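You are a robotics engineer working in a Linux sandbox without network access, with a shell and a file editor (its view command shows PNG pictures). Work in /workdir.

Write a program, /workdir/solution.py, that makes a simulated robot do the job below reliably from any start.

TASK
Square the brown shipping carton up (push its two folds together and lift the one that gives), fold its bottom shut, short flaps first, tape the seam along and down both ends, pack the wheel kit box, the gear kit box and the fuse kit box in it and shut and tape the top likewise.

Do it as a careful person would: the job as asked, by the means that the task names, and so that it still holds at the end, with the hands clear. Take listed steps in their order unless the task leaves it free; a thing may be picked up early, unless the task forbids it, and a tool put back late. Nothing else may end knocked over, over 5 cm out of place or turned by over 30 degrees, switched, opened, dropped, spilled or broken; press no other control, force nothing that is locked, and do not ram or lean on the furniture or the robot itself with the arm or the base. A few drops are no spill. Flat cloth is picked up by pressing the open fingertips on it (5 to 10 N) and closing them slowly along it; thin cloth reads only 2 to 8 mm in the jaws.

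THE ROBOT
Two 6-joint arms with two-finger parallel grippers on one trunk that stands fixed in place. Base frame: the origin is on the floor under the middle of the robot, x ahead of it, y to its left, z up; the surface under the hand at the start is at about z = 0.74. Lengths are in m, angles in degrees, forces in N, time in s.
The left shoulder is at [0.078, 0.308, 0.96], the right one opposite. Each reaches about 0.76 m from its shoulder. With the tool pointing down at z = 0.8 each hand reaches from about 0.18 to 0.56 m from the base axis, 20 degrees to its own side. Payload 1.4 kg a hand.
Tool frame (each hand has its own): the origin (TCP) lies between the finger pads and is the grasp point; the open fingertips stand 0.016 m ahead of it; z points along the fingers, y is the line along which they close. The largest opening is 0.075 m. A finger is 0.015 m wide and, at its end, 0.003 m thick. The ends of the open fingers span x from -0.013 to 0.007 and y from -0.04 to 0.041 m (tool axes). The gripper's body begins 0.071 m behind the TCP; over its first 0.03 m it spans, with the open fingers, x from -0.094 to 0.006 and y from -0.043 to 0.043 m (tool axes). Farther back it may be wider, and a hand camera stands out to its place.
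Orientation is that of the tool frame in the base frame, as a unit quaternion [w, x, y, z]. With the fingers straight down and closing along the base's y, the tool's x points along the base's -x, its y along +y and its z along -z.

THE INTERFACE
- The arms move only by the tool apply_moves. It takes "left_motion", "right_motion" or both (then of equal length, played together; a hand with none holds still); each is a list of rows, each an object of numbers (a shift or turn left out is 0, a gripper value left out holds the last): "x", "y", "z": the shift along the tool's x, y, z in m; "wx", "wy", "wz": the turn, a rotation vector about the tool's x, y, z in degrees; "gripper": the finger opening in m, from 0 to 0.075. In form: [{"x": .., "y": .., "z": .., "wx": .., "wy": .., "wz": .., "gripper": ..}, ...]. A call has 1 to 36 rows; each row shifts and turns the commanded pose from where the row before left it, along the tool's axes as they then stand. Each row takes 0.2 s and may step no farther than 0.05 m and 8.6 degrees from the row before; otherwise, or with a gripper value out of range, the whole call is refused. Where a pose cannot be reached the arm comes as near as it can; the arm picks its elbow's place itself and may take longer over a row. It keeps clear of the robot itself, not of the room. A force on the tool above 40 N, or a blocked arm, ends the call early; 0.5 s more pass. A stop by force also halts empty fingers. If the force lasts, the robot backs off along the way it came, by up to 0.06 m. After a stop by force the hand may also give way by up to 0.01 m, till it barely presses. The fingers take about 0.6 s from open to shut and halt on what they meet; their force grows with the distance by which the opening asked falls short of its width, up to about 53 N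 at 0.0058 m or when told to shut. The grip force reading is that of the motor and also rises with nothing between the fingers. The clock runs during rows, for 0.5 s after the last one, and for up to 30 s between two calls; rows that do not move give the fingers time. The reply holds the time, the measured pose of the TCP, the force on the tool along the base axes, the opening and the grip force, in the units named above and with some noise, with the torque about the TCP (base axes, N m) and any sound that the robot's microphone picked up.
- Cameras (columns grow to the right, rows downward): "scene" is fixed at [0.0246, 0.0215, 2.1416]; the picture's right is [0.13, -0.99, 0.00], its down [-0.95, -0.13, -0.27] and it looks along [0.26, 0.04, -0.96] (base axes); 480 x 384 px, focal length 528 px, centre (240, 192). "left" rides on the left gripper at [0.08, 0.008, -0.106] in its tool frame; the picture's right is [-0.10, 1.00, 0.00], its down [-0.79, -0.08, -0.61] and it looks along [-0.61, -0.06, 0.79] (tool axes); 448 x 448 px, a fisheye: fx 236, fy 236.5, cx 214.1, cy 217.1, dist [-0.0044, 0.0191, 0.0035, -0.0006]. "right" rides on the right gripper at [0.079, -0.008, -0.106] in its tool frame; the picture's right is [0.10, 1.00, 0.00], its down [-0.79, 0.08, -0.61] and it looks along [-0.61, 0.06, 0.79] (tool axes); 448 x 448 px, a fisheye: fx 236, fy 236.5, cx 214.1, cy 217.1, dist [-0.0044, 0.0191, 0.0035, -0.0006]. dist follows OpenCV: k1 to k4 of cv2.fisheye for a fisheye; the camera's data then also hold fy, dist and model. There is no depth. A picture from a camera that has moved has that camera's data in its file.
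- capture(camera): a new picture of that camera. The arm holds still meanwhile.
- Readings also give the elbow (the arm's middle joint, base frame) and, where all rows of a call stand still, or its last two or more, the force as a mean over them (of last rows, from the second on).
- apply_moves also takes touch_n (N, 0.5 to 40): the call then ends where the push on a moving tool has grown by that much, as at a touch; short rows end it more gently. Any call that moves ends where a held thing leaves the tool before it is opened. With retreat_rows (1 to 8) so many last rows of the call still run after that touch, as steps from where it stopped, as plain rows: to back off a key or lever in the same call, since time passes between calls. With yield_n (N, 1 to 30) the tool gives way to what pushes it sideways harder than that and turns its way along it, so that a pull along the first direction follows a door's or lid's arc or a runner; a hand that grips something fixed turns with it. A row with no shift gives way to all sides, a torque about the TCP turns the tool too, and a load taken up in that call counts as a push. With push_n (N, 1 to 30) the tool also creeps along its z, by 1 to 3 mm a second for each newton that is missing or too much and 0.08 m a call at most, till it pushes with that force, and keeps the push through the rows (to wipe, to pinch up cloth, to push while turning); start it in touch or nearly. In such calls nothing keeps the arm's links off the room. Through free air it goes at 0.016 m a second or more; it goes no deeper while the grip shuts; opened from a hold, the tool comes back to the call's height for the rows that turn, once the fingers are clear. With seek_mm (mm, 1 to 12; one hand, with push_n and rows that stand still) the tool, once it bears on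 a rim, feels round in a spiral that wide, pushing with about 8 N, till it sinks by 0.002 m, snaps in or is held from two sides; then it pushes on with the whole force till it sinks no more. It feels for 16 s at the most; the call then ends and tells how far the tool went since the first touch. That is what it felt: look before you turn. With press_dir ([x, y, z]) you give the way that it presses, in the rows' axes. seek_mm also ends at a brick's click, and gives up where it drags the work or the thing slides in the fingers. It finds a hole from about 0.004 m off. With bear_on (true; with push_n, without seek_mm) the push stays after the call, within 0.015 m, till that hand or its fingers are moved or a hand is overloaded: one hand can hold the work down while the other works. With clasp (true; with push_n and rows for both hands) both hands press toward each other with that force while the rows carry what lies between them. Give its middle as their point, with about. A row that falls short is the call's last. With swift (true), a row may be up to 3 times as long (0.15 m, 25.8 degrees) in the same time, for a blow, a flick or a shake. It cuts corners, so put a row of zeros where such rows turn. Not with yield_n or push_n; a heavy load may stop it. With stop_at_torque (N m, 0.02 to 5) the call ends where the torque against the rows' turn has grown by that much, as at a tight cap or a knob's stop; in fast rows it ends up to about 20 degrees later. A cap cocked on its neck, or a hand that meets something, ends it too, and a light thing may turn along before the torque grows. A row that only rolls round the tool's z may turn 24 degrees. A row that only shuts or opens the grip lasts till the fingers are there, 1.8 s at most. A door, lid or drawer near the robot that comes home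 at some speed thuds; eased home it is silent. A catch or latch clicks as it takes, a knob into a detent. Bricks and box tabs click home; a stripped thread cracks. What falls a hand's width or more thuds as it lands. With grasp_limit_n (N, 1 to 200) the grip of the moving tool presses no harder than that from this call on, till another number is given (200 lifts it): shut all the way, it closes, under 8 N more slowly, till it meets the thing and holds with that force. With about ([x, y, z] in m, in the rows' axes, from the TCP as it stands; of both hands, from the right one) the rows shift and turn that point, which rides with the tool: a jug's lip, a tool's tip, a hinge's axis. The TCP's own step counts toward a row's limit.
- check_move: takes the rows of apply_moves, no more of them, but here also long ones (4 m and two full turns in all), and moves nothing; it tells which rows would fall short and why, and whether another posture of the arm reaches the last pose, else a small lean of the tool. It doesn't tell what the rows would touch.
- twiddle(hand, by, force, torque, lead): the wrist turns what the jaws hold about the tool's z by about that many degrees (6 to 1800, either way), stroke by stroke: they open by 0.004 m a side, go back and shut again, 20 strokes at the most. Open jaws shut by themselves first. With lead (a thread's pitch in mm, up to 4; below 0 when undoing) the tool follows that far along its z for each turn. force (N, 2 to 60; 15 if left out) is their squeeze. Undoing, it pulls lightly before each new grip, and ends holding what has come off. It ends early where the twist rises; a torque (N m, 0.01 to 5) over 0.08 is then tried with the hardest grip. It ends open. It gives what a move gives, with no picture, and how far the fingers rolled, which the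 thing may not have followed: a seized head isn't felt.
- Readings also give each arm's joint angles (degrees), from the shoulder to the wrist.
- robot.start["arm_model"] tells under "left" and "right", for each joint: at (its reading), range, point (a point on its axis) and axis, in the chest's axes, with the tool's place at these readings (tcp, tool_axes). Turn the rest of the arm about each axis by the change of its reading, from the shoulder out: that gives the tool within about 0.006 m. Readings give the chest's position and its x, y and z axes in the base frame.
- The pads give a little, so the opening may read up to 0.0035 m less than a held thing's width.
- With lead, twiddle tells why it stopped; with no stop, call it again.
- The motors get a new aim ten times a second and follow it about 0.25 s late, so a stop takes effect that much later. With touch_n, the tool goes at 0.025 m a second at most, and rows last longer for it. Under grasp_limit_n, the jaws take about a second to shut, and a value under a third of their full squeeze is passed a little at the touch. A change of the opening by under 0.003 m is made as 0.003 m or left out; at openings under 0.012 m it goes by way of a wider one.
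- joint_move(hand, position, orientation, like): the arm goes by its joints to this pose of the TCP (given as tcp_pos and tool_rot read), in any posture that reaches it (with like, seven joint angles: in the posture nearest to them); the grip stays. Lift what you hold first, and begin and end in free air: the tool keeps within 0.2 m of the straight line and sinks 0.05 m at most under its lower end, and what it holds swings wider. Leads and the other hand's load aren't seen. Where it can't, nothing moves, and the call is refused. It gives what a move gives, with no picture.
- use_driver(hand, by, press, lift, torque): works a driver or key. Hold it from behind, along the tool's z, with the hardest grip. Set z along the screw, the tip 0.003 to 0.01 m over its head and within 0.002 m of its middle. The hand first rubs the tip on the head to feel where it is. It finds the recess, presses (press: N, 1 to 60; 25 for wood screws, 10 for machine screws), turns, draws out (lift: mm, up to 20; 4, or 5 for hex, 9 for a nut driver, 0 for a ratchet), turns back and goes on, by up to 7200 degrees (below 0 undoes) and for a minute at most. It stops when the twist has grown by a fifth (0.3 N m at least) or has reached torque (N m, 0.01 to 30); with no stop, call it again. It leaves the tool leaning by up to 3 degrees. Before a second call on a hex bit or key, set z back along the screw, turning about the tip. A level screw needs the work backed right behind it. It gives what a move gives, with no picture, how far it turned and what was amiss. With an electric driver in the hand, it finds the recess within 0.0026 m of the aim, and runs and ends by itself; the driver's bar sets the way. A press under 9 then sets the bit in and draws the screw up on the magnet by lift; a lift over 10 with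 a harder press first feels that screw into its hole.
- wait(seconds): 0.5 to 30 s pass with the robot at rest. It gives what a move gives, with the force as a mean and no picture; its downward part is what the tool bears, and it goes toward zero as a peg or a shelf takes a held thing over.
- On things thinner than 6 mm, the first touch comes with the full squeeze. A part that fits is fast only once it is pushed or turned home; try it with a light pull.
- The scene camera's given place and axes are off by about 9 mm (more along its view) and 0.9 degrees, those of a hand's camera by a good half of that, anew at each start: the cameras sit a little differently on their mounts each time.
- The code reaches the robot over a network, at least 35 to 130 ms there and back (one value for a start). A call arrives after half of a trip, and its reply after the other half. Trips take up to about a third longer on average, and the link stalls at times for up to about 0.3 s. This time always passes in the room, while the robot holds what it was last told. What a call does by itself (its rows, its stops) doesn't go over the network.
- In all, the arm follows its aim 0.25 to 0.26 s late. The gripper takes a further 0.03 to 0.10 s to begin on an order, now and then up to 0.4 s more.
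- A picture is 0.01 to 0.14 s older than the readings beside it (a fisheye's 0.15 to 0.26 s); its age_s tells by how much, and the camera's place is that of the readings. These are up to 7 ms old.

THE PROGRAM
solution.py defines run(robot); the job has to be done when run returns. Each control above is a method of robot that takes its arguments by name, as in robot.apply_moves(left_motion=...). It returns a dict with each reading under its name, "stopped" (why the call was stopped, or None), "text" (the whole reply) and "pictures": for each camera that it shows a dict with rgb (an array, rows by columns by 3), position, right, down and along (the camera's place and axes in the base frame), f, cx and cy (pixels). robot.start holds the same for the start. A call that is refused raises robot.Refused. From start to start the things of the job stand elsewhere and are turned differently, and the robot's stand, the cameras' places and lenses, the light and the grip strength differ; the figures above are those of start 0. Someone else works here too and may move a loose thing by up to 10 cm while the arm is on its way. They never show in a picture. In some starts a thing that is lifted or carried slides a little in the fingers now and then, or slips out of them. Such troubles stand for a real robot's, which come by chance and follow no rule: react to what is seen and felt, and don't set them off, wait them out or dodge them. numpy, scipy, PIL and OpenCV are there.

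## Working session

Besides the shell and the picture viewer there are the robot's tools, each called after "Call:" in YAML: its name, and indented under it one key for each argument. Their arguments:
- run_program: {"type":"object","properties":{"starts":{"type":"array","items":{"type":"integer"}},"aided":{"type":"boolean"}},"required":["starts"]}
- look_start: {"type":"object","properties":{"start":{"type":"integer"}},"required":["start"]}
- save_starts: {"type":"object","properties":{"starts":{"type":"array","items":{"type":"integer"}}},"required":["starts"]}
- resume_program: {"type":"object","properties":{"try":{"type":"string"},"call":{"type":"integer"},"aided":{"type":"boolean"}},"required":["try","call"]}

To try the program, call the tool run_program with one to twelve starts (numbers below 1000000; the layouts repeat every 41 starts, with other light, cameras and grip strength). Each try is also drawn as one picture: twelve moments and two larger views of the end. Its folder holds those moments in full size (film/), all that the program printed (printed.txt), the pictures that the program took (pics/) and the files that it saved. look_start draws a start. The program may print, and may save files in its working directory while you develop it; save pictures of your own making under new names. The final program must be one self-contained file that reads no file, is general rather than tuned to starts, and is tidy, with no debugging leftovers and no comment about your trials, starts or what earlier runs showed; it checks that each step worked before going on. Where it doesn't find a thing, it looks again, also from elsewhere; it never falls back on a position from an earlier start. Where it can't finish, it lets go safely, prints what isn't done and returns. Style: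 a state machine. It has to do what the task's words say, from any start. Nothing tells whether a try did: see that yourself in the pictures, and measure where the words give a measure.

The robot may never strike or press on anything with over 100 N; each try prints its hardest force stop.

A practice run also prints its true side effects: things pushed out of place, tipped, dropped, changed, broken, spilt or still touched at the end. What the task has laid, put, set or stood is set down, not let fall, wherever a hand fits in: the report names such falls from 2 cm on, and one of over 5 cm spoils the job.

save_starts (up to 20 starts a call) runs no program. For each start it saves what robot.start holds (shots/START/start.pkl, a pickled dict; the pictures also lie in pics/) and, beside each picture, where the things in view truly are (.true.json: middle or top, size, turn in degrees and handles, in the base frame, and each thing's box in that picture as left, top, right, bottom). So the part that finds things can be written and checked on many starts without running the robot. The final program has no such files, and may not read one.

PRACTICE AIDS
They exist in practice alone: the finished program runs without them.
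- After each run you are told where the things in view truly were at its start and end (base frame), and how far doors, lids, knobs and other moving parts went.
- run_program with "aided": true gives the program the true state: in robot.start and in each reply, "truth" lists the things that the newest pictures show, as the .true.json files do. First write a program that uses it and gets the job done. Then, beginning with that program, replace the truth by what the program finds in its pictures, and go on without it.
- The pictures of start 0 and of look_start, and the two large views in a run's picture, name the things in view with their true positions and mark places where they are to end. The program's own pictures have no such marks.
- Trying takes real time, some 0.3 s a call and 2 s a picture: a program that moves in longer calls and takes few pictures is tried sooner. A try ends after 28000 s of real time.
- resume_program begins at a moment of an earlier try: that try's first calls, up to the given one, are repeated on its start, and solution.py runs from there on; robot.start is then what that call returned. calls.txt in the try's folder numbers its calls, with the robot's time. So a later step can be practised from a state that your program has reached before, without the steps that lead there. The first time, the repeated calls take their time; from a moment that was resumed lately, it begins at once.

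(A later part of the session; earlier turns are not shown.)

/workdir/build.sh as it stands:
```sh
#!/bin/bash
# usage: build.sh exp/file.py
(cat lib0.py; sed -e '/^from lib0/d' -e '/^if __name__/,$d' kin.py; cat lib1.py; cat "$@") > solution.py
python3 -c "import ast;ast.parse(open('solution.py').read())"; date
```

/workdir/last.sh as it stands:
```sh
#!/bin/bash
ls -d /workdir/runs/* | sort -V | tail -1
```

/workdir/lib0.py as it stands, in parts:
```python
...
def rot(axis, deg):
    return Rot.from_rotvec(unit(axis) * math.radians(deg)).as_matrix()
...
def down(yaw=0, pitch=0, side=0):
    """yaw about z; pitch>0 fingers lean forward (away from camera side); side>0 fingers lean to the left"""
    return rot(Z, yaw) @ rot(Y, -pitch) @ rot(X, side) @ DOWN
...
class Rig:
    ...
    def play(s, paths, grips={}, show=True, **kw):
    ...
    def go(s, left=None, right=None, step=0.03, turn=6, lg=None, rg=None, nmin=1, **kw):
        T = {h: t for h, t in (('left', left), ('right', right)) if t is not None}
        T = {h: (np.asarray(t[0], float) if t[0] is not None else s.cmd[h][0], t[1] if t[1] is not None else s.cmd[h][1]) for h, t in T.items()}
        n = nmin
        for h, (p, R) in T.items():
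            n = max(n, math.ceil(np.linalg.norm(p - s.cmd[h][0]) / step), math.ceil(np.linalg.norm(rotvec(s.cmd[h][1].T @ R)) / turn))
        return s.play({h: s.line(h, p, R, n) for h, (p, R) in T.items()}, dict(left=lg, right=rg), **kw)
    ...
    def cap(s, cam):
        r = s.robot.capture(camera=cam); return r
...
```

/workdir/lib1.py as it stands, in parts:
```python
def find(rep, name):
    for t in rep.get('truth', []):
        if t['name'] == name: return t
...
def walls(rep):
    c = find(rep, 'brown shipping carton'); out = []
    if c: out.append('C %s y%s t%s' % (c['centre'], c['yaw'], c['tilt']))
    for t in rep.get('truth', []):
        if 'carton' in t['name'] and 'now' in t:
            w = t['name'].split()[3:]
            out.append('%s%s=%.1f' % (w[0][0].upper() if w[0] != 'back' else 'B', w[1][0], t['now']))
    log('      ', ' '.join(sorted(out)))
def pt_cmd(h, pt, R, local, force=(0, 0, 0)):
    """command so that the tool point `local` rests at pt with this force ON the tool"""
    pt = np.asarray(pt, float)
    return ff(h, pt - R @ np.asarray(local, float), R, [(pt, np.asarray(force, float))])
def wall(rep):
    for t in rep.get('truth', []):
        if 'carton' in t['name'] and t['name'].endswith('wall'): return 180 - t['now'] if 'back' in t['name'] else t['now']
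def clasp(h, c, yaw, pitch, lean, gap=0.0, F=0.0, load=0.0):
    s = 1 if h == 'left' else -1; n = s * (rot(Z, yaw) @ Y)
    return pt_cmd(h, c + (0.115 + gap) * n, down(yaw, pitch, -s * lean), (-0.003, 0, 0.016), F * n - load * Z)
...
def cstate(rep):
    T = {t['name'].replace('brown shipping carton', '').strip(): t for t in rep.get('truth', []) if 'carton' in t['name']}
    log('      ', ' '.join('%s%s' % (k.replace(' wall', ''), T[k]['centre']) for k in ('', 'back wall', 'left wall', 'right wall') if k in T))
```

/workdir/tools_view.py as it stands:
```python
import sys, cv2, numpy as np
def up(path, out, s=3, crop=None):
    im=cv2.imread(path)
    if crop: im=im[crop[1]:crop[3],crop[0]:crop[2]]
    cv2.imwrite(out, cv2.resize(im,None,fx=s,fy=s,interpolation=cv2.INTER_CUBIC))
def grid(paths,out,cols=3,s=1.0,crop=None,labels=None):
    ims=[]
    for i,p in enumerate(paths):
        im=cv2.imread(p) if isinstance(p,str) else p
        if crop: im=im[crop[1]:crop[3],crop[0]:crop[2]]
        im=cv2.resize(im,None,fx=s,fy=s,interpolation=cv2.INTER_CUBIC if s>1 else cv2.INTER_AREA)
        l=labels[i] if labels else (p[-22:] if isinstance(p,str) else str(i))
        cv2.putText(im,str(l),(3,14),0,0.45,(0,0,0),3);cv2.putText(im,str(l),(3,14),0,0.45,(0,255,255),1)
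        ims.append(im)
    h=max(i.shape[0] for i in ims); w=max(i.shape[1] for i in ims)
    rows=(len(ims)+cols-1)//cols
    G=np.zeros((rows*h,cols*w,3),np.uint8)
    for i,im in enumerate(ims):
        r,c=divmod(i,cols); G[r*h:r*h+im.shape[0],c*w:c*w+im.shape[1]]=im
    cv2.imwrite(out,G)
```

```bash
cd /workdir && cut -c1-200 $(./last.sh)/log.txt; cat > vp.sh <<'EOF'
#!/bin/bash
# vp.sh cam n cols scale [crop]  -> v/a.png of last n pictures of that camera in last run
python3 -c "
from tools_view import *
import glob,subprocess
d='${RUN}' or subprocess.check_output('./last.sh').decode().strip()
p=sorted(glob.glob(d+'/pics/*$1.png'))[-$2:]
grid(p,'v/a.png',$3,$4,${5:-None},[x.split('/')[-1][:-4] for x in p])"
EOF
chmod +x vp.sh; ./vp.sh scene 6 3 1.5 "(150,40,480,290)"
```

```text
t50.6 l p[0.3999 0.0548 0.9289] e[-0.1 4.9 6.1] er[0.9 -0.2 -0.6] F[1.1 0.9 3.2] T[0.05, 0.08, -0.1] g0.0000/37 q[29, 1, 138, -21, 77, 16] 
t50.6 r p[0.3974 -0.3026 0.9163] e[-2.6 -2.7 -6.5] er[-0.3 3.0 -0.4] F[4.8 -2.1 -0.1] T[-0.02, 0.11, -0.1] g0.0000/40 q[-22, 0, 135, 9, 37, -22] 
t52.0 l p[0.4013 0.0265 0.8264] e[1.3 6.6 3.6] er[1.5 0.4 -0.8] F[1.8 -0.6 2.2] T[0.02, 0.1, -0.07] g0.0000/38 q[34, 25, 141, -47, 81, 17] 
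t52.0 r p[0.3936 -0.2743 0.8239] e[-6.4 -4.4 1.1] er[0.4 1.7 0.8] F[-0.6 -2.4 2.9] T[0.11, 0.05, 0.08] g0.0000/40 q[-17, 17, 148, -26, 38, -16] 
t54.0 l p[0.3987 -0.0034 0.8384] e[5.5 23.2 -3.9] er[3.0 -0.4 1.8] F[-4.3 8.9 3.0] T[0.03, -0.02, -0.08] g0.0000/37 q[37, 26, 139, -50, 82, 19] 
t54.0 r p[0.3980 -0.2490 0.8267] e[10.7 -20.3 1.6] er[-2.7 -1.9 -2.5] F[-0.4 -6.8 3.6] T[0.05, 0.04, 0.06] g0.0000/40 q[-12, 17, 150, -35, 40, -11] 
       Bb=0.0 Bt=0.0 Bw=90.8 C [0.44, -0.124, 0.742] y-90.0 t0 Fb=0.4 Ft=0.1 Lb=-0.0 Lt=1.1 Lw=89.2 Rb=-0.0 Rt=-0.0
       [0.44, -0.124, 0.742] back[0.441, -0.126, 0.895] left[0.44, -0.014, 0.819]
t55.5 l p[0.4012 -0.0047 0.8657] e[5.0 22.2 -22.0] er[5.2 -1.1 2.9] F[-1.9 3.9 -5.0] T[0.09, -0.15, 0.05] g0.0000/37 q[36, 19, 131, -28, 80, 22] 
t55.5 r p[0.4015 -0.2491 0.8623] e[10.2 -20.6 -8.2] er[-2.9 -2.0 -2.8] F[0.3 -4.9 -5.2] T[0.05, -0.06, -0.01] g0.0000/40 q[-11, 9, 140, -8, 43, -11] 
       Bb=0.0 Bt=0.0 Bw=94.2 C [0.425, -0.123, 0.766] y-89.0 t10 Fb=0.4 Ft=0.1 Lb=-0.0 Lt=1.1 Lw=85.8 Rb=-0.0 Rt=-0.0
       [0.425, -0.123, 0.766] back[0.45, -0.127, 0.918] left[0.436, -0.013, 0.838]
t57.4 l p[0.4050 -0.0055 0.9155] e[5.0 19.3 -12.0] er[4.7 -2.4 1.9] F[-4.3 5.7 -2.2] T[0.1, -0.18, 0.02] g0.0000/37 q[32, 18, 110, 8, 70, 28] 
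t57.4 r p[0.4078 -0.2495 0.9133] e[10.8 -21.2 -3.0] er[-3.1 -3.6 -2.0] F[-4.6 -3.4 -0.6] T[0.06, -0.1, -0.08] g0.0000/40 q[-10, 12, 116, 32, 47, -11] 
       Bb=0.0 Bt=0.0 Bw=97.4 C [0.389, -0.121, 0.816] y-87.0 t34 Fb=0.4 Ft=0.1 Lb=-0.0 Lt=1.1 Lw=82.6 Rb=-0.0 Rw=82.6
       [0.389, -0.121, 0.816] back[0.474, -0.13, 0.944] left[0.427, -0.014, 0.875] right[0.437, -0.237, 0.885]
t59.6 l p[0.4063 -0.0054 0.9473] e[1.5 16.8 -2.5] er[4.3 -3.2 0.6] F[-9.2 6.8 -1.6] T[0.12, -0.17, -0.05] g0.0000/38 q[28, 31, 81, 45, 58, 32] 
t59.6 r p[0.4140 -0.2487 0.9387] e[8.3 -20.5 -6.6] er[-2.9 -4.3 -0.1] F[-7.1 -2.8 -2.4] T[0.05, -0.09, 0.02] g0.0000/41 q[-8, 30, 84, 70, 50, -11] 
       Bb=0.0 Bt=0.0 Bw=97.4 C [0.335, -0.125, 0.882] y-84.0 t77 Fb=0.4 Ft=0.1 Lb=-0.0 Lt=1.0 Lw=82.6 Rb=-0.0 Rt=-0.0 Rw=82.6
       [0.335, -0.125, 0.882] back[0.485, -0.127, 0.916] left[0.398, -0.015, 0.899] right[0.422, -0.237, 0.9]
t61.4 l p[0.4078 -0.0046 0.9458] e[0.0 16.3 -2.2] er[4.4 -1.9 -0.0] F[-10.6 5.9 -2.8] T[0.13, -0.09, -0.06] g0.0000/38 q[26, 45, 60, 67, 51, 31] 
t61.4 r p[0.4125 -0.2476 0.9391] e[1.1 -19.4 -6.7] er[-2.6 -5.6 0.3] F[-9.1 -2.3 -2.6] T[0.03, -0.14, 0.0] g0.0000/40 q[-7, 41, 70, 86, 52, -9] 
       Bb=0.0 Bt=0.0 Bw=97.4 C [0.332, -0.123, 0.886] y-84.0 t81 Fb=0.4 Ft=0.1 Lb=-0.0 Lt=1.0 Lw=82.6 Rb=-0.0 Rt=-0.0 Rw=82.6
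       [0.332, -0.123, 0.886] back[0.483, -0.127, 0.911] left[0.396, -0.014, 0.899] right[0.419, -0.237, 0.899]
t63.1 l p[0.4107 -0.0049 0.9220] e[2.2 15.6 10.8] er[3.7 -1.9 0.2] F[1.1 3.7 2.7] T[0.17, 0.08, 0.0] g0.0000/37 q[26, 46, 64, 62, 51, 31] 
t63.1 r p[0.4176 -0.2480 0.9149] e[6.1 -19.3 6.1] er[-2.7 -5.7 -0.0] F[0.7 -4.3 3.2] T[-0.04, 0.04, 0.0] g0.0000/40 q[-7, 43, 72, 81, 52, -9] 
       Bb=0.0 Bt=0.0 Bw=99.5 C [0.336, -0.122, 0.865] y-83.0 t82 Fb=0.4 Ft=2.2 Lb=-0.0 Lt=1.0 Lw=80.5 Rb=-0.0 Rt=-0.0 Rw=80.5
       [0.336, -0.122, 0.865] back[0.488, -0.129, 0.886] left[0.399, -0.015, 0.876] right[0.425, -0.237, 0.875]
t65.4 l p[0.4100 0.0284 0.9005] e[-1.2 -1.5 -0.4] er[0.2 0.8 -0.2] F[8.8 -3.3 -0.2] T[-0.01, 0.12, 0.04] g0.0000/38 q[22, 42, 75, 56, 51, 28] 
t65.4 r p[0.4124 -0.2789 0.8989] e[1.2 1.0 -2.0] er[0.5 -1.4 -0.8] F[6.0 -0.4 0.2] T[0.11, 0.07, -0.07] g0.0000/40 q[-11, 43, 75, 79, 54, -13] 
       Bb=0.0 Bt=0.0 Bw=99.9 C [0.332, -0.124, 0.866] y-82.0 t90 Fb=0.5 Ft=1.4 Lb=-0.0 Lt=1.0 Lw=80.1 Rb=-0.0 Rt=-0.0 Rw=80.1
       [0.332, -0.124, 0.866] back[0.486, -0.128, 0.866] left[0.394, -0.015, 0.866] right[0.425, -0.236, 0.866]
```

View /workdir/v/a.png

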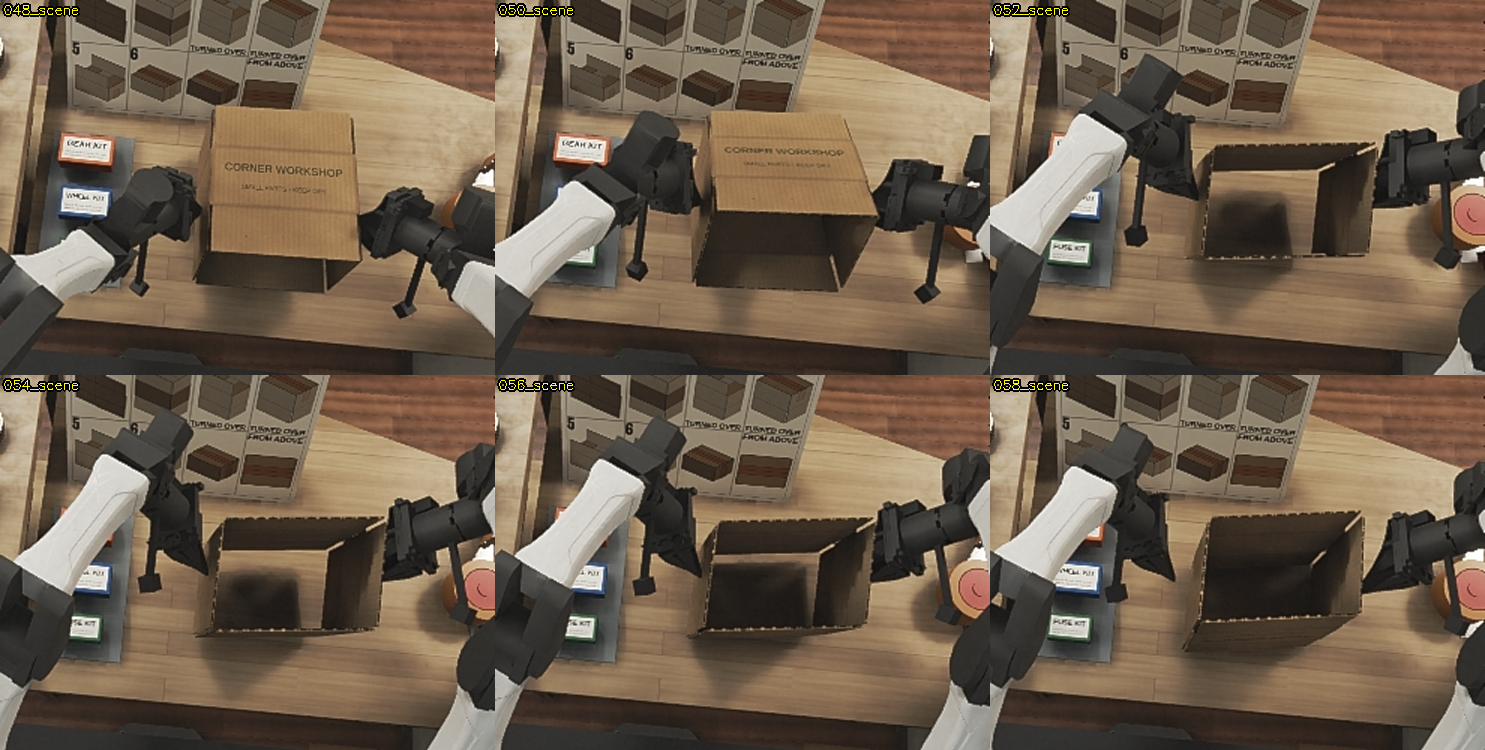

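```bash
cd /workdir
tail -2 runs/020_start32/calls.txt
cat > exp/e17.py <<'EOF'
def run(robot):
    g = Rig(robot)
    Hh = dict(left=np.array([0.394, -0.015, 0.916]), right=np.array([0.425, -0.236, 0.916]))
    def pose(h, a, r, off=0.0):
        s = 1 if h == 'left' else -1; t = math.radians(a); n = s * Y
        e = math.cos(t) * Z - math.sin(t) * n; m = math.cos(t) * n + math.sin(t) * Z
        return pt_cmd(h, Hh[h] + r * e + (0.006 + off) * m, rot(Y, -15) @ down(-90 * s, np.interp(a, [0, 90], [40, 28])), (-0.003, 0, 0.016), (1.0 if not off else 0) * m)
    g.go(left=(g.cmd['left'][0] + 0.08 * Z + 0.04 * Y, down(0, 15, -35)), right=(g.cmd['right'][0] + 0.08 * Z - 0.04 * Y, down(0, 15, 35)))
    g.go(left=pose('left', 0, 0.055, 0.04), right=pose('right', 0, 0.055, 0.04))
    def sweep(A, r):
        g.play({h: [pose(h, a, r) for a in A] for h in Hh})
        rep = g.cap('scene'); walls(rep); cstate(rep)
    sweep(np.linspace(0, 45, 8), 0.055) if g.go(left=pose('left', 0, 0.055), right=pose('right', 0, 0.055), step=0.012) else 0
    sweep(np.linspace(50, 95, 8), 0.05)
    sweep(np.linspace(85, 10, 8), 0.05)
    sweep(np.linspace(20, 120, 14), 0.05)
    sweep(np.linspace(125, 150, 6), 0.045)
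    sweep(np.linspace(140, 50, 10), 0.05)
    robot.wait(seconds=3)
    walls(g.cap('scene'))
EOF
./build.sh exp/e17.py
```

```text
48 65.4 s apply_moves
49 65.5 s capture
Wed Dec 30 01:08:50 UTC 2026
```

Call:
resume_program:
  try: "020_start32"
  call: 48
  aided: true

```text
start 32: the program ran to its end; ended at 91 s after 17 calls; force stops 0; side effects: order carton back bottom is still touched; picture: runs/021_start32/film.png
truly, at the start (base frame, m): brown shipping carton middle [0.425, -0.16, 0.742], turned -90.0 degrees; wheel kit box middle [0.425, 0.185, 0.765], turned -90.0 degrees; brown shipping carton inside top [0.38, -0.16, 0.818], turned -90.0 degrees; gear kit box middle [0.517, 0.185, 0.768], turned -90.0 degrees; fuse kit box middle [0.337, 0.185, 0.762], turned -90.0 degrees; oak board middle [0.35, 0.44, 0.865], turned -90.0 degrees; battery lead middle [0.444, 0.623, 0.854], turned -90.0 degrees; brown shipping carton back wall middle [0.425, -0.31, 0.751], turned to 178.0 degrees (shut 90.0, open 0.0); battery lead middle [0.48, 0.623, 0.854], turned -90.0 degrees; brown shipping carton back bottom flap middle [0.336, -0.31, 0.751], turned to 0.0 degrees (shut 90.0, open 0.0); sanding block middle [0.51, 0.4, 0.865], turned -90.0 degrees; brown shipping carton back top flap middle [0.514, -0.31, 0.751], turned to 0.0 degrees (shut 90.0, open 0.0); brown shipping carton front bottom flap middle [0.336, -0.16, 0.742], turned to 0.0 degrees (shut 90.0, open 0.0); brown shipping carton left wall middle [0.425, -0.125, 0.748], turned to 2.0 degrees (shut 90.0, open 0.0); brown shipping carton left bottom flap middle [0.34, -0.125, 0.748], turned to 0.0 degrees (shut 90.0, open 0.0); brown shipping carton front top flap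 middle [0.514, -0.16, 0.742], turned to 0.0 degrees (shut 90.0, open 0.0)
truly, at the end (base frame, m): brown shipping carton middle [0.3, -0.133, 0.866], turned -24.0 degrees; wheel kit box middle [0.425, 0.185, 0.765], turned -90.0 degrees; brown shipping carton inside top [0.33, -0.068, 0.919], turned -24.0 degrees; gear kit box middle [0.52, 0.192, 0.768], turned -91.0 degrees; fuse kit box middle [0.337, 0.185, 0.762], turned -90.0 degrees; brown shipping carton back bottom flap middle [0.439, -0.09, 0.966], turned to 0.3 degrees (shut 90.0, open 0.0); brown shipping carton right bottom flap middle [0.468, -0.162, 0.956], turned to 1.4 degrees (shut 90.0, open 0.0); brown shipping carton back wall middle [0.443, -0.081, 0.878], turned to 136.6 degrees (shut 90.0, open 0.0); brown shipping carton right wall middle [0.473, -0.154, 0.872], turned to 43.4 degrees (shut 90.0, open 0.0); brown shipping carton left bottom flap middle [0.268, -0.069, 0.956], turned to 1.4 degrees (shut 90.0, open 0.0); brown shipping carton front bottom flap middle [0.296, -0.142, 0.954], turned to -0.2 degrees (shut 90.0, open 0.0); brown shipping carton left wall middle [0.271, -0.06, 0.872], turned to 43.4 degrees (shut 90.0, open 0.0); brown shipping carton back top flap middle [0.448, -0.071, 0.79], turned to -1.0 degrees (shut 90.0, open 0.0); brown shipping carton right top flap middle [0.477, -0.145, 0.787], turned to -0.0 degrees (shut 90.0, open 0.0); brown shipping carton left top flap middle [0.275, -0.051, 0.788], turned to 1.0 degrees (shut 90.0, open 0.0); brown shipping carton front top flap middle [0.305, -0.124, 0.778], turned to 0.1 degrees (shut 90.0, open 0.0)
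truly, parts that move: brown shipping carton back wall turns from 90 (shut) to 0 (open) degrees: 178 at the start, 89.7 to 178 on the way, 136.6 at the end; brown shipping carton back bottom flap turns from 90 (shut) to 0 (open) degrees: 0 at the start, -5.2 to 0.3 on the way, 0.3 at the end; brown shipping carton back top flap turns from 90 (shut) to 0 (open) degrees: 0 at the start, -1 to 0 on the way, -1 at the end; brown shipping carton front bottom flap turns from 90 (shut) to 0 (open) degrees: 0 at the start, -6.4 to 0.5 on the way, -0.2 at the end; brown shipping carton left wall turns from 90 (shut) to 0 (open) degrees: 2 at the start, 2 to 90.3 on the way, 43.4 at the end; brown shipping carton left bottom flap turns from 90 (shut) to 0 (open) degrees: 0 at the start, 0 to 9 on the way, 1.4 at the end; brown shipping carton front top flap turns from 90 (shut) to 0 (open) degrees: 0 at the start, -1.8 to 0.9 on the way, 0.1 at the end; brown shipping carton right wall turns from 90 (shut) to 0 (open) degrees: 90.3 at the start, 23 to 90.3 on the way, 43.4 at the end
```

```bash
cd /workdir && cut -c1-250 $(./last.sh)/log.txt;  ./vp.sh scene 6 3 1.5 "(150,40,480,290)"
```

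```text
t67.0 l p[0.4065 0.0681 0.9863] e[-3.4 -0.5 5.7] er[-0.7 0.1 -0.2] F[5.5 -2.3 2.9] T[-0.02, 0.1, 0.02] g0.0000/38 q[21, 16, 92, 45, 62, 23] 
t67.0 r p[0.4089 -0.3217 0.9762] e[-3.4 -3.0 -2.5] er[-1.1 0.6 0.1] F[6.1 -2.5 3.0] T[-0.09, 0.08, -0.08] g0.0000/40 q[-18, 22, 83, 72, 54, -22] 
t70.9 l p[0.3922 0.0484 0.9825] e[0.9 4.8 1.5] er[0.2 0.0 1.2] F[5.7 -2.5 3.0] T[-0.01, 0.14, -0.02] g0.0000/38 q[32, 6, 104, 35, 64, -54] 
t70.9 r p[0.4206 -0.3036 0.9779] e[-1.7 -9.0 -3.1] er[-1.1 0.8 -0.9] F[5.5 -3.3 1.9] T[-0.08, 0.08, -0.07] g0.0000/40 q[-13, 11, 96, 69, 49, -106] 
t72.3 l p[0.3846 0.0096 0.9854] e[-6.2 10.5 2.1] er[0.6 -1.3 -0.4] F[-5.0 4.0 -2.5] T[0.07, 0.07, -0.05] g0.0000/37 q[37, 8, 102, 32, 67, -52] 
t72.3 r p[0.4192 -0.2576 0.9791] e[-2.4 -7.1 -2.8] er[-1.2 -0.4 0.9] F[5.3 -2.0 1.6] T[-0.03, 0.01, -0.01] g0.0000/40 q[-5, 8, 100, 63, 49, -99] 
t74.8 l p[0.3901 -0.0276 0.9754] e[1.1 12.5 7.7] er[0.3 -2.6 0.3] F[-5.6 7.3 -2.9] T[-0.16, -0.04, -0.08] g0.0000/38 q[44, 17, 91, 36, 77, -47] 
t74.8 r p[0.4196 -0.2184 0.9675] e[-0.4 -7.9 -0.6] er[-0.7 -1.1 0.6] F[5.5 -3.7 2.7] T[0.12, 0.05, 0.07] g0.0000/40 q[5, 6, 104, 52, 58, -86] 
       Bb=-1.3 Bt=0.0 Bw=130.8 C [0.324, -0.119, 0.866] y-51.0 t90 Fb=-1.4 Ft=0.9 Lb=5.2 Lt=1.0 Lw=49.2 Rb=5.0 Rt=-0.0 Rw=49.2
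       [0.324, -0.119, 0.866] back[0.477, -0.123, 0.866] left[0.332, -0.033, 0.866] right[0.47, -0.209, 0.866]
t77.1 l p[0.3955 -0.0403 0.9461] e[7.2 11.8 22.3] er[-0.9 -3.7 0.5] F[-3.9 7.6 3.6] T[-0.18, 0.16, -0.15] g0.0000/38 q[47, 24, 88, 37, 83, -45] 
t77.1 r p[0.4338 -0.2065 0.9473] e[15.0 -9.2 21.5] er[0.2 -5.7 0.0] F[1.9 -4.6 8.5] T[0.32, 0.17, 0.09] g0.0000/40 q[10, 5, 110, 40, 66, -80] 
       Bb=-5.2 Bt=-0.1 Bw=147.7 C [0.331, -0.11, 0.866] y-45.0 t90 Fb=-6.4 Lb=9.0 Lt=1.0 Lw=32.3 Rb=7.6 Rt=-0.0 Rw=32.3
       [0.331, -0.11, 0.866] back[0.48, -0.139, 0.866] left[0.328, -0.045, 0.866] right[0.484, -0.203, 0.866]
t79.4 l p[0.3901 -0.0040 0.9759] e[-0.2 5.6 -1.9] er[1.9 -0.9 1.3] F[4.1 -4.1 2.6] T[0.11, 0.05, 0.07] g0.0000/38 q[40, 13, 98, 34, 71, -49] 
t79.4 r p[0.4168 -0.2470 0.9754] e[-4.5 -5.3 -1.3] er[-1.8 -1.3 -0.2] F[-4.8 2.3 -3.1] T[-0.02, -0.05, -0.03] g0.0000/40 q[-2, 5, 104, 57, 52, -94] 
       Bb=-1.4 Bt=-0.1 Bw=124.1 C [0.324, -0.127, 0.871] y-40.0 t88 Fb=-1.4 Ft=0.7 Lb=1.8 Lt=1.0 Lw=55.9 Rb=1.4 Rt=-0.0 Rw=55.9
       [0.324, -0.127, 0.871] back[0.47, -0.082, 0.871] left[0.312, -0.032, 0.875] right[0.482, -0.176, 0.866]
t82.9 l p[0.3976 -0.0463 0.9348] e[9.1 -0.4 32.6] er[-2.4 -4.3 -0.0] F[-0.1 1.7 6.5] T[-0.27, 0.16, -0.17] g0.0000/37 q[47, 24, 90, 32, 83, -45] 
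t82.9 r p[0.4394 -0.2047 0.9371] e[20.4 -1.6 32.6] er[1.0 -8.1 0.3] F[0.3 -1.6 8.6] T[0.36, 0.23, 0.09] g0.0000/40 q[10, 5, 114, 34, 66, -80] 
       Bb=-1.3 Bt=-0.9 Bw=156.4 C [0.328, -0.119, 0.866] y-31.0 t90 Fb=-0.3 Ft=-1.8 Lb=1.7 Lt=1.0 Lw=23.6 Rb=1.4 Rt=-0.0 Rw=23.6
       [0.328, -0.119, 0.866] back[0.479, -0.135, 0.866] left[0.309, -0.069, 0.866] right[0.498, -0.185, 0.866]
t84.9 l p[0.4034 -0.0352 0.9141] e[14.1 -9.1 26.9] er[-3.8 -4.3 0.3] F[3.8 -2.2 6.0] T[-0.38, 0.29, -0.04] g0.0000/38 q[45, 24, 96, 26, 81, -46] 
t84.9 r p[0.4425 -0.2207 0.9207] e[22.3 2.1 31.1] er[2.0 -7.3 0.3] F[1.4 -0.7 8.3] T[0.35, 0.33, -0.07] g0.0000/40 q[7, 7, 116, 32, 64, -82] 
       Bb=-1.3 Bt=-1.0 Bw=157.0 C [0.327, -0.122, 0.866] y-31.0 t90 Fb=-1.5 Ft=0.3 Lb=2.8 Lt=1.0 Lw=23.0 Rb=1.4 Rt=-0.0 Rw=23.0
       [0.327, -0.122, 0.866] back[0.477, -0.14, 0.866] left[0.308, -0.073, 0.866] right[0.496, -0.189, 0.866]
t87.6 l p[0.3935 -0.0375 0.9630] e[4.6 2.1 2.1] er[0.9 -2.2 1.0] F[4.8 -5.5 2.9] T[0.02, 0.0, 0.04] g0.0000/38 q[45, 20, 89, 36, 78, -46] 
t87.6 r p[0.4158 -0.2155 0.9500] e[-4.0 -4.6 -11.6] er[-1.8 0.2 -0.3] F[0.3 0.8 -3.1] T[-0.06, -0.06, -0.1] g0.0000/40 q[6, 6, 108, 49, 60, -84] 
       Bb=0.3 Bt=-1.0 Bw=136.8 C [0.301, -0.132, 0.866] y-24.0 t84 Fb=-0.2 Ft=0.1 Lb=1.4 Lt=1.0 Lw=43.2 Rb=1.4 Rt=-0.0 Rw=43.2
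       [0.301, -0.132, 0.866] back[0.444, -0.081, 0.878] left[0.271, -0.06, 0.872] right[0.473, -0.154, 0.872]
       Bb=0.3 Bt=-1.0 Bw=136.6 C [0.3, -0.133, 0.866] y-24.0 t84 Fb=-0.2 Ft=0.1 Lb=1.4 Lt=1.0 Lw=43.4 Rb=1.4 Rt=-0.0 Rw=43.4
```

View /workdir/v/a.png

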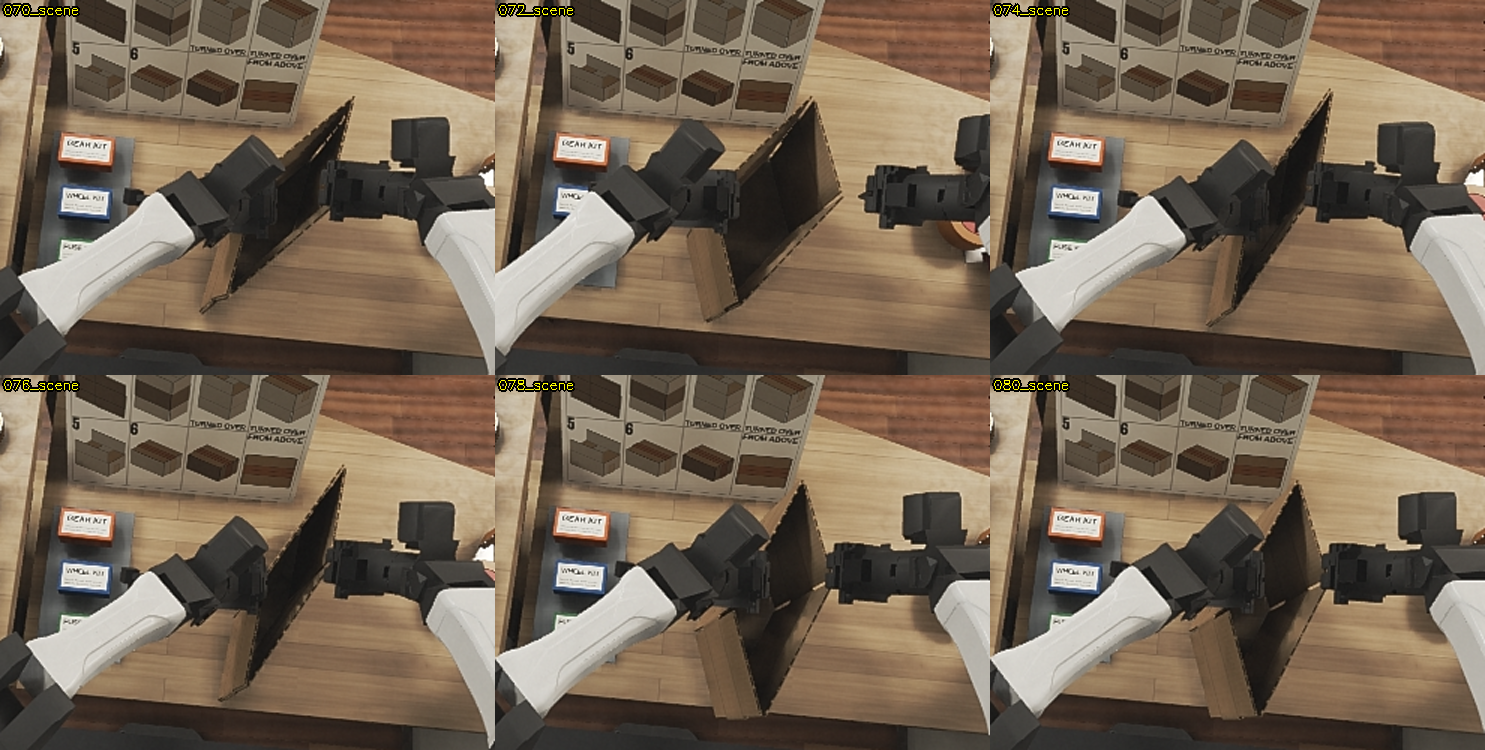

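```bash
cd /workdir
cat >> lib1.py <<'EOF'
def part(rep, name):
    return find(rep, ('brown shipping carton ' + name).strip())
EOF
cat > exp/e18.py <<'EOF'
def run(robot):
    g = Rig(robot)
    c = np.array([0.437 - 0.025, -0.125, 0.818])
    def cl(c, turned, pitch, gap, F=0, load=0):
        b = 0.012 * rot(Y, turned) @ Z
        return dict(left=clasp('left', c - b - 0.005 * Z, 0, pitch, 38, gap, F, load), right=clasp('right', c + b, 0, pitch, 38, gap, F, load))
    g.go(**cl(c + 0.1 * Z, 0, 55, 0.05), lg=0, rg=0)
    g.go(**cl(c, 0, 55, 0.02))
    g.go(**cl(c, 0, 55, 0.0, 5), step=0.008)
    for dz, pitch, turned in ((0.04, 45, 10), (0.08, 25, 35), (0.105, 0, 75), (0.105, -15, 85)):
        g.go(**cl(c + dz * Z, turned, pitch, 0.0, 5, 0.5), step=0.012, turn=4)
    r = g.cap('scene'); walls(r); cstate(r)
    g.go(**cl(c + 0.065 * Z, 90, -15, 0.0, 5, 0), step=0.008)
    g.go(**cl(c + 0.065 * Z, 90, -10, 0.03), step=0.008)
    r = g.cap('scene'); walls(r); cstate(r)
    Hh = {h: np.array(part(r, h + ' wall')['centre']) + 0.05 * Z for h in ('left', 'right')}
    def pose(h, a, r, off=0.0):
        s = 1 if h == 'left' else -1; t = math.radians(a); n = s * Y
        e = math.cos(t) * Z - math.sin(t) * n; m = math.cos(t) * n + math.sin(t) * Z
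        return pt_cmd(h, Hh[h] - 0.022 * s * X + r * e + (0.006 + off) * m, rot(Y, -15) @ down(-90 * s, np.interp(a, [0, 90], [40, 28])), (-0.003, 0, 0.016), (1.5 if not off else 0) * m)
    g.go(left=(g.cmd['left'][0] + 0.08 * Z + 0.04 * Y, down(0, 15, -35)), right=(g.cmd['right'][0] + 0.08 * Z - 0.04 * Y, down(0, 15, 35)))
    g.go(left=pose('left', 0, 0.055, 0.04), right=pose('right', 0, 0.055, 0.04))
    def sweep(A, r):
        g.play({h: [pose(h, a, r) for a in A] for h in Hh})
        rep = g.cap('scene'); walls(rep); cstate(rep); return rep
    g.go(left=pose('left', 0, 0.055), right=pose('right', 0, 0.055), step=0.012)
    if abs(wall(sweep(np.linspace(0, 45, 8), 0.055)) - 90) > 15: return
    sweep(np.linspace(50, 95, 8), 0.05)
    sweep(np.linspace(85, 10, 8), 0.05)
    sweep(np.linspace(20, 120, 14), 0.05)
    sweep(np.linspace(125, 150, 6), 0.045)
    sweep(np.linspace(140, 50, 10), 0.05)
    robot.wait(seconds=3)
    walls(g.cap('scene'))
EOF
./build.sh exp/e18.py
```

```text
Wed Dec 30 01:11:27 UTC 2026
```

Call:
resume_program:
  try: "019_start32"
  call: 33
  aided: true

```text
start 32: the program ran to its end; ended at 91 s after 28 calls; force stops 0; side effects: order carton left bottom is still touched; order carton right bottom is still touched; picture: runs/022_start32/film.png
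truly, at the start (base frame, m): brown shipping carton middle [0.425, -0.16, 0.742], turned -90.0 degrees; wheel kit box middle [0.425, 0.185, 0.765], turned -90.0 degrees; brown shipping carton inside top [0.38, -0.16, 0.818], turned -90.0 degrees; gear kit box middle [0.517, 0.185, 0.768], turned -90.0 degrees; fuse kit box middle [0.337, 0.185, 0.762], turned -90.0 degrees; oak board middle [0.35, 0.44, 0.865], turned -90.0 degrees; battery lead middle [0.444, 0.623, 0.854], turned -90.0 degrees; brown shipping carton back wall middle [0.425, -0.31, 0.751], turned to 178.0 degrees (shut 90.0, open 0.0); battery lead middle [0.48, 0.623, 0.854], turned -90.0 degrees; brown shipping carton back bottom flap middle [0.336, -0.31, 0.751], turned to 0.0 degrees (shut 90.0, open 0.0); sanding block middle [0.51, 0.4, 0.865], turned -90.0 degrees; brown shipping carton back top flap middle [0.514, -0.31, 0.751], turned to 0.0 degrees (shut 90.0, open 0.0); brown shipping carton front bottom flap middle [0.336, -0.16, 0.742], turned to 0.0 degrees (shut 90.0, open 0.0); brown shipping carton left wall middle [0.425, -0.125, 0.748], turned to 2.0 degrees (shut 90.0, open 0.0); brown shipping carton left bottom flap middle [0.34, -0.125, 0.748], turned to 0.0 degrees (shut 90.0, open 0.0); brown shipping carton front top flap middle [0.514, -0.16, 0.742], turned to 0.0 degrees (shut 90.0, open 0.0)
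truly, at the end (base frame, m): brown shipping carton middle [0.343, -0.159, 0.866], turned -80.0 degrees; wheel kit box middle [0.425, 0.185, 0.765], turned -90.0 degrees; brown shipping carton inside top [0.419, -0.146, 0.911], turned -80.0 degrees; gear kit box middle [0.52, 0.192, 0.768], turned -91.0 degrees; fuse kit box middle [0.337, 0.185, 0.762], turned -90.0 degrees; brown shipping carton right bottom flap middle [0.425, -0.219, 0.945], turned to 33.2 degrees (shut 90.0, open 0.0); brown shipping carton left bottom flap middle [0.397, -0.025, 0.951], turned to 11.0 degrees (shut 90.0, open 0.0); brown shipping carton right wall middle [0.434, -0.238, 0.866], turned to 104.0 degrees (shut 90.0, open 0.0); brown shipping carton left wall middle [0.394, -0.018, 0.866], turned to 104.0 degrees (shut 90.0, open 0.0); brown shipping carton front bottom flap middle [0.339, -0.16, 0.955], turned to -6.7 degrees (shut 90.0, open 0.0); brown shipping carton back bottom flap middle [0.485, -0.097, 0.955], turned to -1.5 degrees (shut 90.0, open 0.0); brown shipping carton back wall middle [0.484, -0.097, 0.866], turned to 76.0 degrees (shut 90.0, open 0.0); brown shipping carton right top flap middle [0.434, -0.238, 0.782], turned to -0.0 degrees (shut 90.0, open 0.0); brown shipping carton left top flap middle [0.394, -0.018, 0.782], turned to 0.4 degrees (shut 90.0, open 0.0); brown shipping carton front top flap middle [0.344, -0.159, 0.778], turned to 1.0 degrees (shut 90.0, open 0.0); brown shipping carton back top flap middle [0.483, -0.097, 0.778], turned to 0.9 degrees (shut 90.0, open 0.0)
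truly, parts that move: brown shipping carton back wall turns from 90 (shut) to 0 (open) degrees: 178 at the start, 76 to 178 on the way, 76 at the end; brown shipping carton back bottom flap turns from 90 (shut) to 0 (open) degrees: 0 at the start, -1.8 to 0 on the way, -1.5 at the end; brown shipping carton back top flap turns from 90 (shut) to 0 (open) degrees: 0 at the start, 0 to 8.6 on the way, 0.9 at the end; brown shipping carton front bottom flap turns from 90 (shut) to 0 (open) degrees: 0 at the start, -6.8 to 0.4 on the way, -6.7 at the end; brown shipping carton left wall turns from 90 (shut) to 0 (open) degrees: 2 at the start, 2 to 104 on the way, 104 at the end; brown shipping carton left bottom flap turns from 90 (shut) to 0 (open) degrees: 0 at the start, 0 to 18.7 on the way, 11 at the end; brown shipping carton front top flap turns from 90 (shut) to 0 (open) degrees: 0 at the start, -3.5 to 1 on the way, 1 at the end; brown shipping carton right wall turns from 90 (shut) to 0 (open) degrees: 90.3 at the start, 90.3 to 104 on the way, 104 at the end
```

```bash
cd /workdir && cut -c1-250 $(./last.sh)/log.txt | tail -n +15;  ./vp.sh scene 6 3 1.5 "(150,40,480,290)"
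```

```text
   >> ['right hand out of reach, approached as far as the arm can: row 4 (row 4: joint 4 at its end (1 is at the shoulder); short by 0.003 m and 4.0 degrees)']
       Bb=0.0 Bt=0.0 Bw=88.8 C [0.328, -0.13, 0.897] y-87.0 t90 Fb=0.4 Ft=0.3 Lb=-0.0 Lt=1.0 Lw=91.2 Rb=-0.0 Rt=-0.0 Rw=91.2
       [0.328, -0.13, 0.897] back[0.482, -0.12, 0.895] left[0.4, -0.014, 0.896] right[0.41, -0.237, 0.896]
t62.7 l p[0.3994 -0.0038 0.9084] e[1.6 13.0 8.7] er[3.6 -1.5 0.2] F[1.0 3.1 2.5] T[0.16, 0.08, 0.05] g0.0000/37 q[26, 44, 71, 58, 51, 32] 
t62.7 r p[0.4270 -0.2478 0.9091] e[3.3 -16.2 6.7] er[-1.9 -6.3 -0.1] F[0.1 -3.6 2.7] T[-0.02, 0.05, 0.05] g0.0000/40 q[-7, 45, 70, 81, 52, -9] 
t64.7 l p[0.3973 0.0285 0.8898] e[-1.9 -1.4 -1.1] er[0.3 1.0 -0.2] F[7.8 -3.0 -0.5] T[-0.01, 0.12, 0.05] g0.0000/38 q[23, 40, 81, 51, 52, 29] 
t64.7 r p[0.4236 -0.2786 0.8920] e[0.4 1.3 -3.9] er[0.8 -2.5 -0.8] F[6.9 -0.8 0.0] T[0.11, 0.06, -0.07] g0.0000/40 q[-11, 45, 73, 78, 53, -13] 
       Bb=0.0 Bt=-0.0 Bw=89.0 C [0.331, -0.131, 0.866] y-87.0 t90 Fb=0.4 Ft=1.0 Lb=-0.0 Lt=1.0 Lw=91.0 Rb=-0.0 Rt=-0.0 Rw=91.0
       [0.331, -0.131, 0.866] back[0.485, -0.12, 0.866] left[0.402, -0.014, 0.866] right[0.414, -0.237, 0.866]
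t66.5 l p[0.3972 0.0673 0.9765] e[-2.0 -2.6 5.6] er[-0.5 0.8 -0.3] F[5.4 -2.6 2.5] T[-0.03, 0.11, 0.04] g0.0000/38 q[21, 15, 96, 43, 62, 23] 
t66.5 r p[0.4165 -0.3217 0.9709] e[-6.7 -1.8 -5.0] er[-0.8 -1.8 -0.6] F[5.5 -2.1 2.9] T[-0.1, 0.1, -0.05] g0.0000/40 q[-18, 22, 85, 68, 52, -21] 
t70.3 l p[0.3766 0.0472 0.9814] e[-0.7 2.6 0.4] er[0.3 1.3 1.2] F[5.1 -1.6 2.3] T[0.0, 0.14, -0.02] g0.0000/38 q[33, 4, 106, 35, 65, -53] 
t70.3 r p[0.4276 -0.3036 0.9757] e[-5.7 -8.0 -5.3] er[-0.4 -1.7 -2.2] F[5.2 -4.2 2.1] T[-0.06, 0.08, -0.04] g0.0000/40 q[-13, 10, 98, 64, 48, -104] 
t71.7 l p[0.3700 0.0068 0.9851] e[-6.6 8.8 0.5] er[0.9 -0.2 -0.7] F[-3.5 4.1 -2.5] T[0.06, 0.06, -0.07] g0.0000/38 q[39, 7, 103, 33, 67, -51] 
t71.7 r p[0.4263 -0.2550 0.9780] e[-6.0 -5.7 -4.3] er[-0.7 -3.2 0.2] F[4.9 -2.2 2.0] T[-0.06, 0.04, 0.01] g0.0000/41 q[-5, 7, 102, 58, 48, -98] 
t74.0 l p[0.3708 -0.0128 0.9616] e[-3.3 27.1 -4.9] er[4.1 0.5 1.3] F[-5.2 9.6 -2.6] T[-0.04, -0.02, -0.09] g0.0000/38 q[45, 16, 94, 40, 78, -46] 
t74.0 r p[0.4355 -0.2310 0.9676] e[5.5 -20.7 0.7] er[-2.5 -5.7 -2.1] F[5.7 -6.4 3.2] T[0.13, 0.08, 0.08] g0.0000/40 q[3, 5, 106, 47, 60, -85] 
       Bb=0.0 Bt=0.2 Bw=87.0 C [0.335, -0.137, 0.866] y-81.0 t90 Fb=0.4 Ft=1.0 Lb=11.9 Lt=1.0 Lw=93.0 Rb=14.9 Rt=-0.0 Rw=93.0
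       [0.335, -0.137, 0.866] back[0.485, -0.104, 0.866] left[0.392, -0.011, 0.866] right[0.429, -0.231, 0.866]
t76.4 l p[0.3730 -0.0193 0.9390] e[-0.1 30.1 17.9] er[3.4 -0.9 1.7] F[-5.3 11.8 5.8] T[-0.14, 0.1, -0.03] g0.0000/38 q[48, 22, 90, 42, 85, -44] 
t76.4 r p[0.4517 -0.2229 0.9513] e[23.4 -23.8 27.7] er[-2.2 -10.9 -2.7] F[0.5 -6.4 7.8] T[0.18, 0.09, 0.1] g0.0000/40 q[9, 5, 111, 36, 70, -80] 
       Bb=-0.7 Bt=3.1 Bw=79.3 C [0.345, -0.152, 0.866] y-80.0 t90 Fb=-3.7 Ft=-0.9 Lb=16.2 Lt=1.0 Lw=100.7 Rb=30.3 Rt=-0.0 Rw=100.7
       [0.345, -0.152, 0.866] back[0.489, -0.098, 0.866] left[0.398, -0.015, 0.866] right[0.437, -0.235, 0.866]
t78.9 l p[0.3757 -0.0094 0.9770] e[-0.3 1.1 -1.6] er[1.8 -0.2 0.1] F[4.6 -5.2 3.3] T[0.08, 0.07, 0.09] g0.0000/37 q[41, 11, 99, 33, 71, -49] 
t78.9 r p[0.4238 -0.2445 0.9743] e[-7.9 -3.9 -2.5] er[-0.8 -4.0 -0.5] F[-6.8 2.5 -3.9] T[-0.05, -0.04, -0.06] g0.0000/40 q[-3, 5, 106, 53, 50, -93] 
       Bb=-1.0 Bt=0.6 Bw=81.5 C [0.338, -0.151, 0.866] y-79.0 t90 Fb=-1.5 Ft=1.0 Lb=3.7 Lt=1.0 Lw=98.5 Rb=12.6 Rt=-0.0 Rw=98.5
       [0.338, -0.151, 0.866] back[0.483, -0.099, 0.866] left[0.389, -0.015, 0.866] right[0.433, -0.234, 0.866]
t82.5 l p[0.3708 -0.0224 0.9243] e[-2.6 19.7 25.1] er[2.9 -0.6 0.9] F[-1.0 4.1 12.9] T[-0.27, 0.14, -0.08] g0.0000/37 q[48, 22, 92, 39, 85, -44] 
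t82.5 r p[0.4645 -0.2243 0.9423] e[35.8 -18.5 39.8] er[-2.3 -14.4 -2.7] F[0.3 -5.4 9.9] T[0.15, 0.24, -0.02] g0.0000/40 q[9, 6, 114, 28, 71, -80] 
       Bb=-1.8 Bt=6.4 Bw=77.6 C [0.352, -0.16, 0.866] y-78.0 t90 Fb=-6.4 Ft=-1.3 Lb=18.7 Lt=1.0 Lw=102.4 Rb=35.5 Rt=-0.0 Rw=102.4
       [0.352, -0.16, 0.866] back[0.492, -0.097, 0.866] left[0.399, -0.019, 0.866] right[0.445, -0.238, 0.866]
t84.4 l p[0.3760 -0.0189 0.9226] e[1.5 3.0 37.8] er[-0.9 -2.4 0.6] F[-3.5 3.3 15.1] T[-0.17, 0.05, 0.02] g0.0000/38 q[47, 20, 98, 32, 83, -44] 
t84.4 r p[0.4709 -0.2321 0.9305] e[40.5 -6.0 42.2] er[-0.1 -14.7 -2.1] F[3.0 -1.8 8.9] T[0.26, 0.46, -0.09] g0.0000/40 q[6, 7, 116, 25, 68, -82] 
       Bb=-1.5 Bt=8.6 Bw=77.5 C [0.355, -0.159, 0.866] y-78.0 t90 Fb=-6.7 Ft=-3.5 Lb=14.4 Lt=0.5 Lw=102.5 Rb=36.4 Rt=-0.0 Rw=102.5
       [0.355, -0.159, 0.866] back[0.495, -0.096, 0.866] left[0.402, -0.019, 0.866] right[0.449, -0.237, 0.866]
t87.2 l p[0.3688 -0.0244 0.9542] e[-5.1 14.7 -5.4] er[4.6 0.9 1.2] F[2.4 -3.0 3.3] T[0.13, 0.04, 0.06] g0.0000/38 q[46, 19, 92, 40, 79, -45] 
t87.2 r p[0.4392 -0.2281 0.9555] e[9.5 -17.3 -4.7] er[-3.9 -6.8 -2.6] F[0.3 -0.4 -2.4] T[-0.07, -0.05, -0.08] g0.0000/40 q[5, 5, 109, 42, 63, -83] 
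       Bb=-1.5 Bt=0.9 Bw=76.1 C [0.345, -0.16, 0.866] y-79.0 t90 Fb=-6.7 Ft=1.0 Lb=11.0 Lt=0.4 Lw=103.9 Rb=33.3 Rt=-0.0 Rw=103.9
       [0.345, -0.16, 0.866] back[0.485, -0.097, 0.866] left[0.394, -0.018, 0.866] right[0.436, -0.238, 0.866]
       Bb=-1.5 Bt=0.9 Bw=76.0 C [0.343, -0.159, 0.866] y-80.0 t90 Fb=-6.7 Ft=1.0 Lb=11.0 Lt=0.4 Lw=104.0 Rb=33.2 Rt=-0.0 Rw=104.0
```

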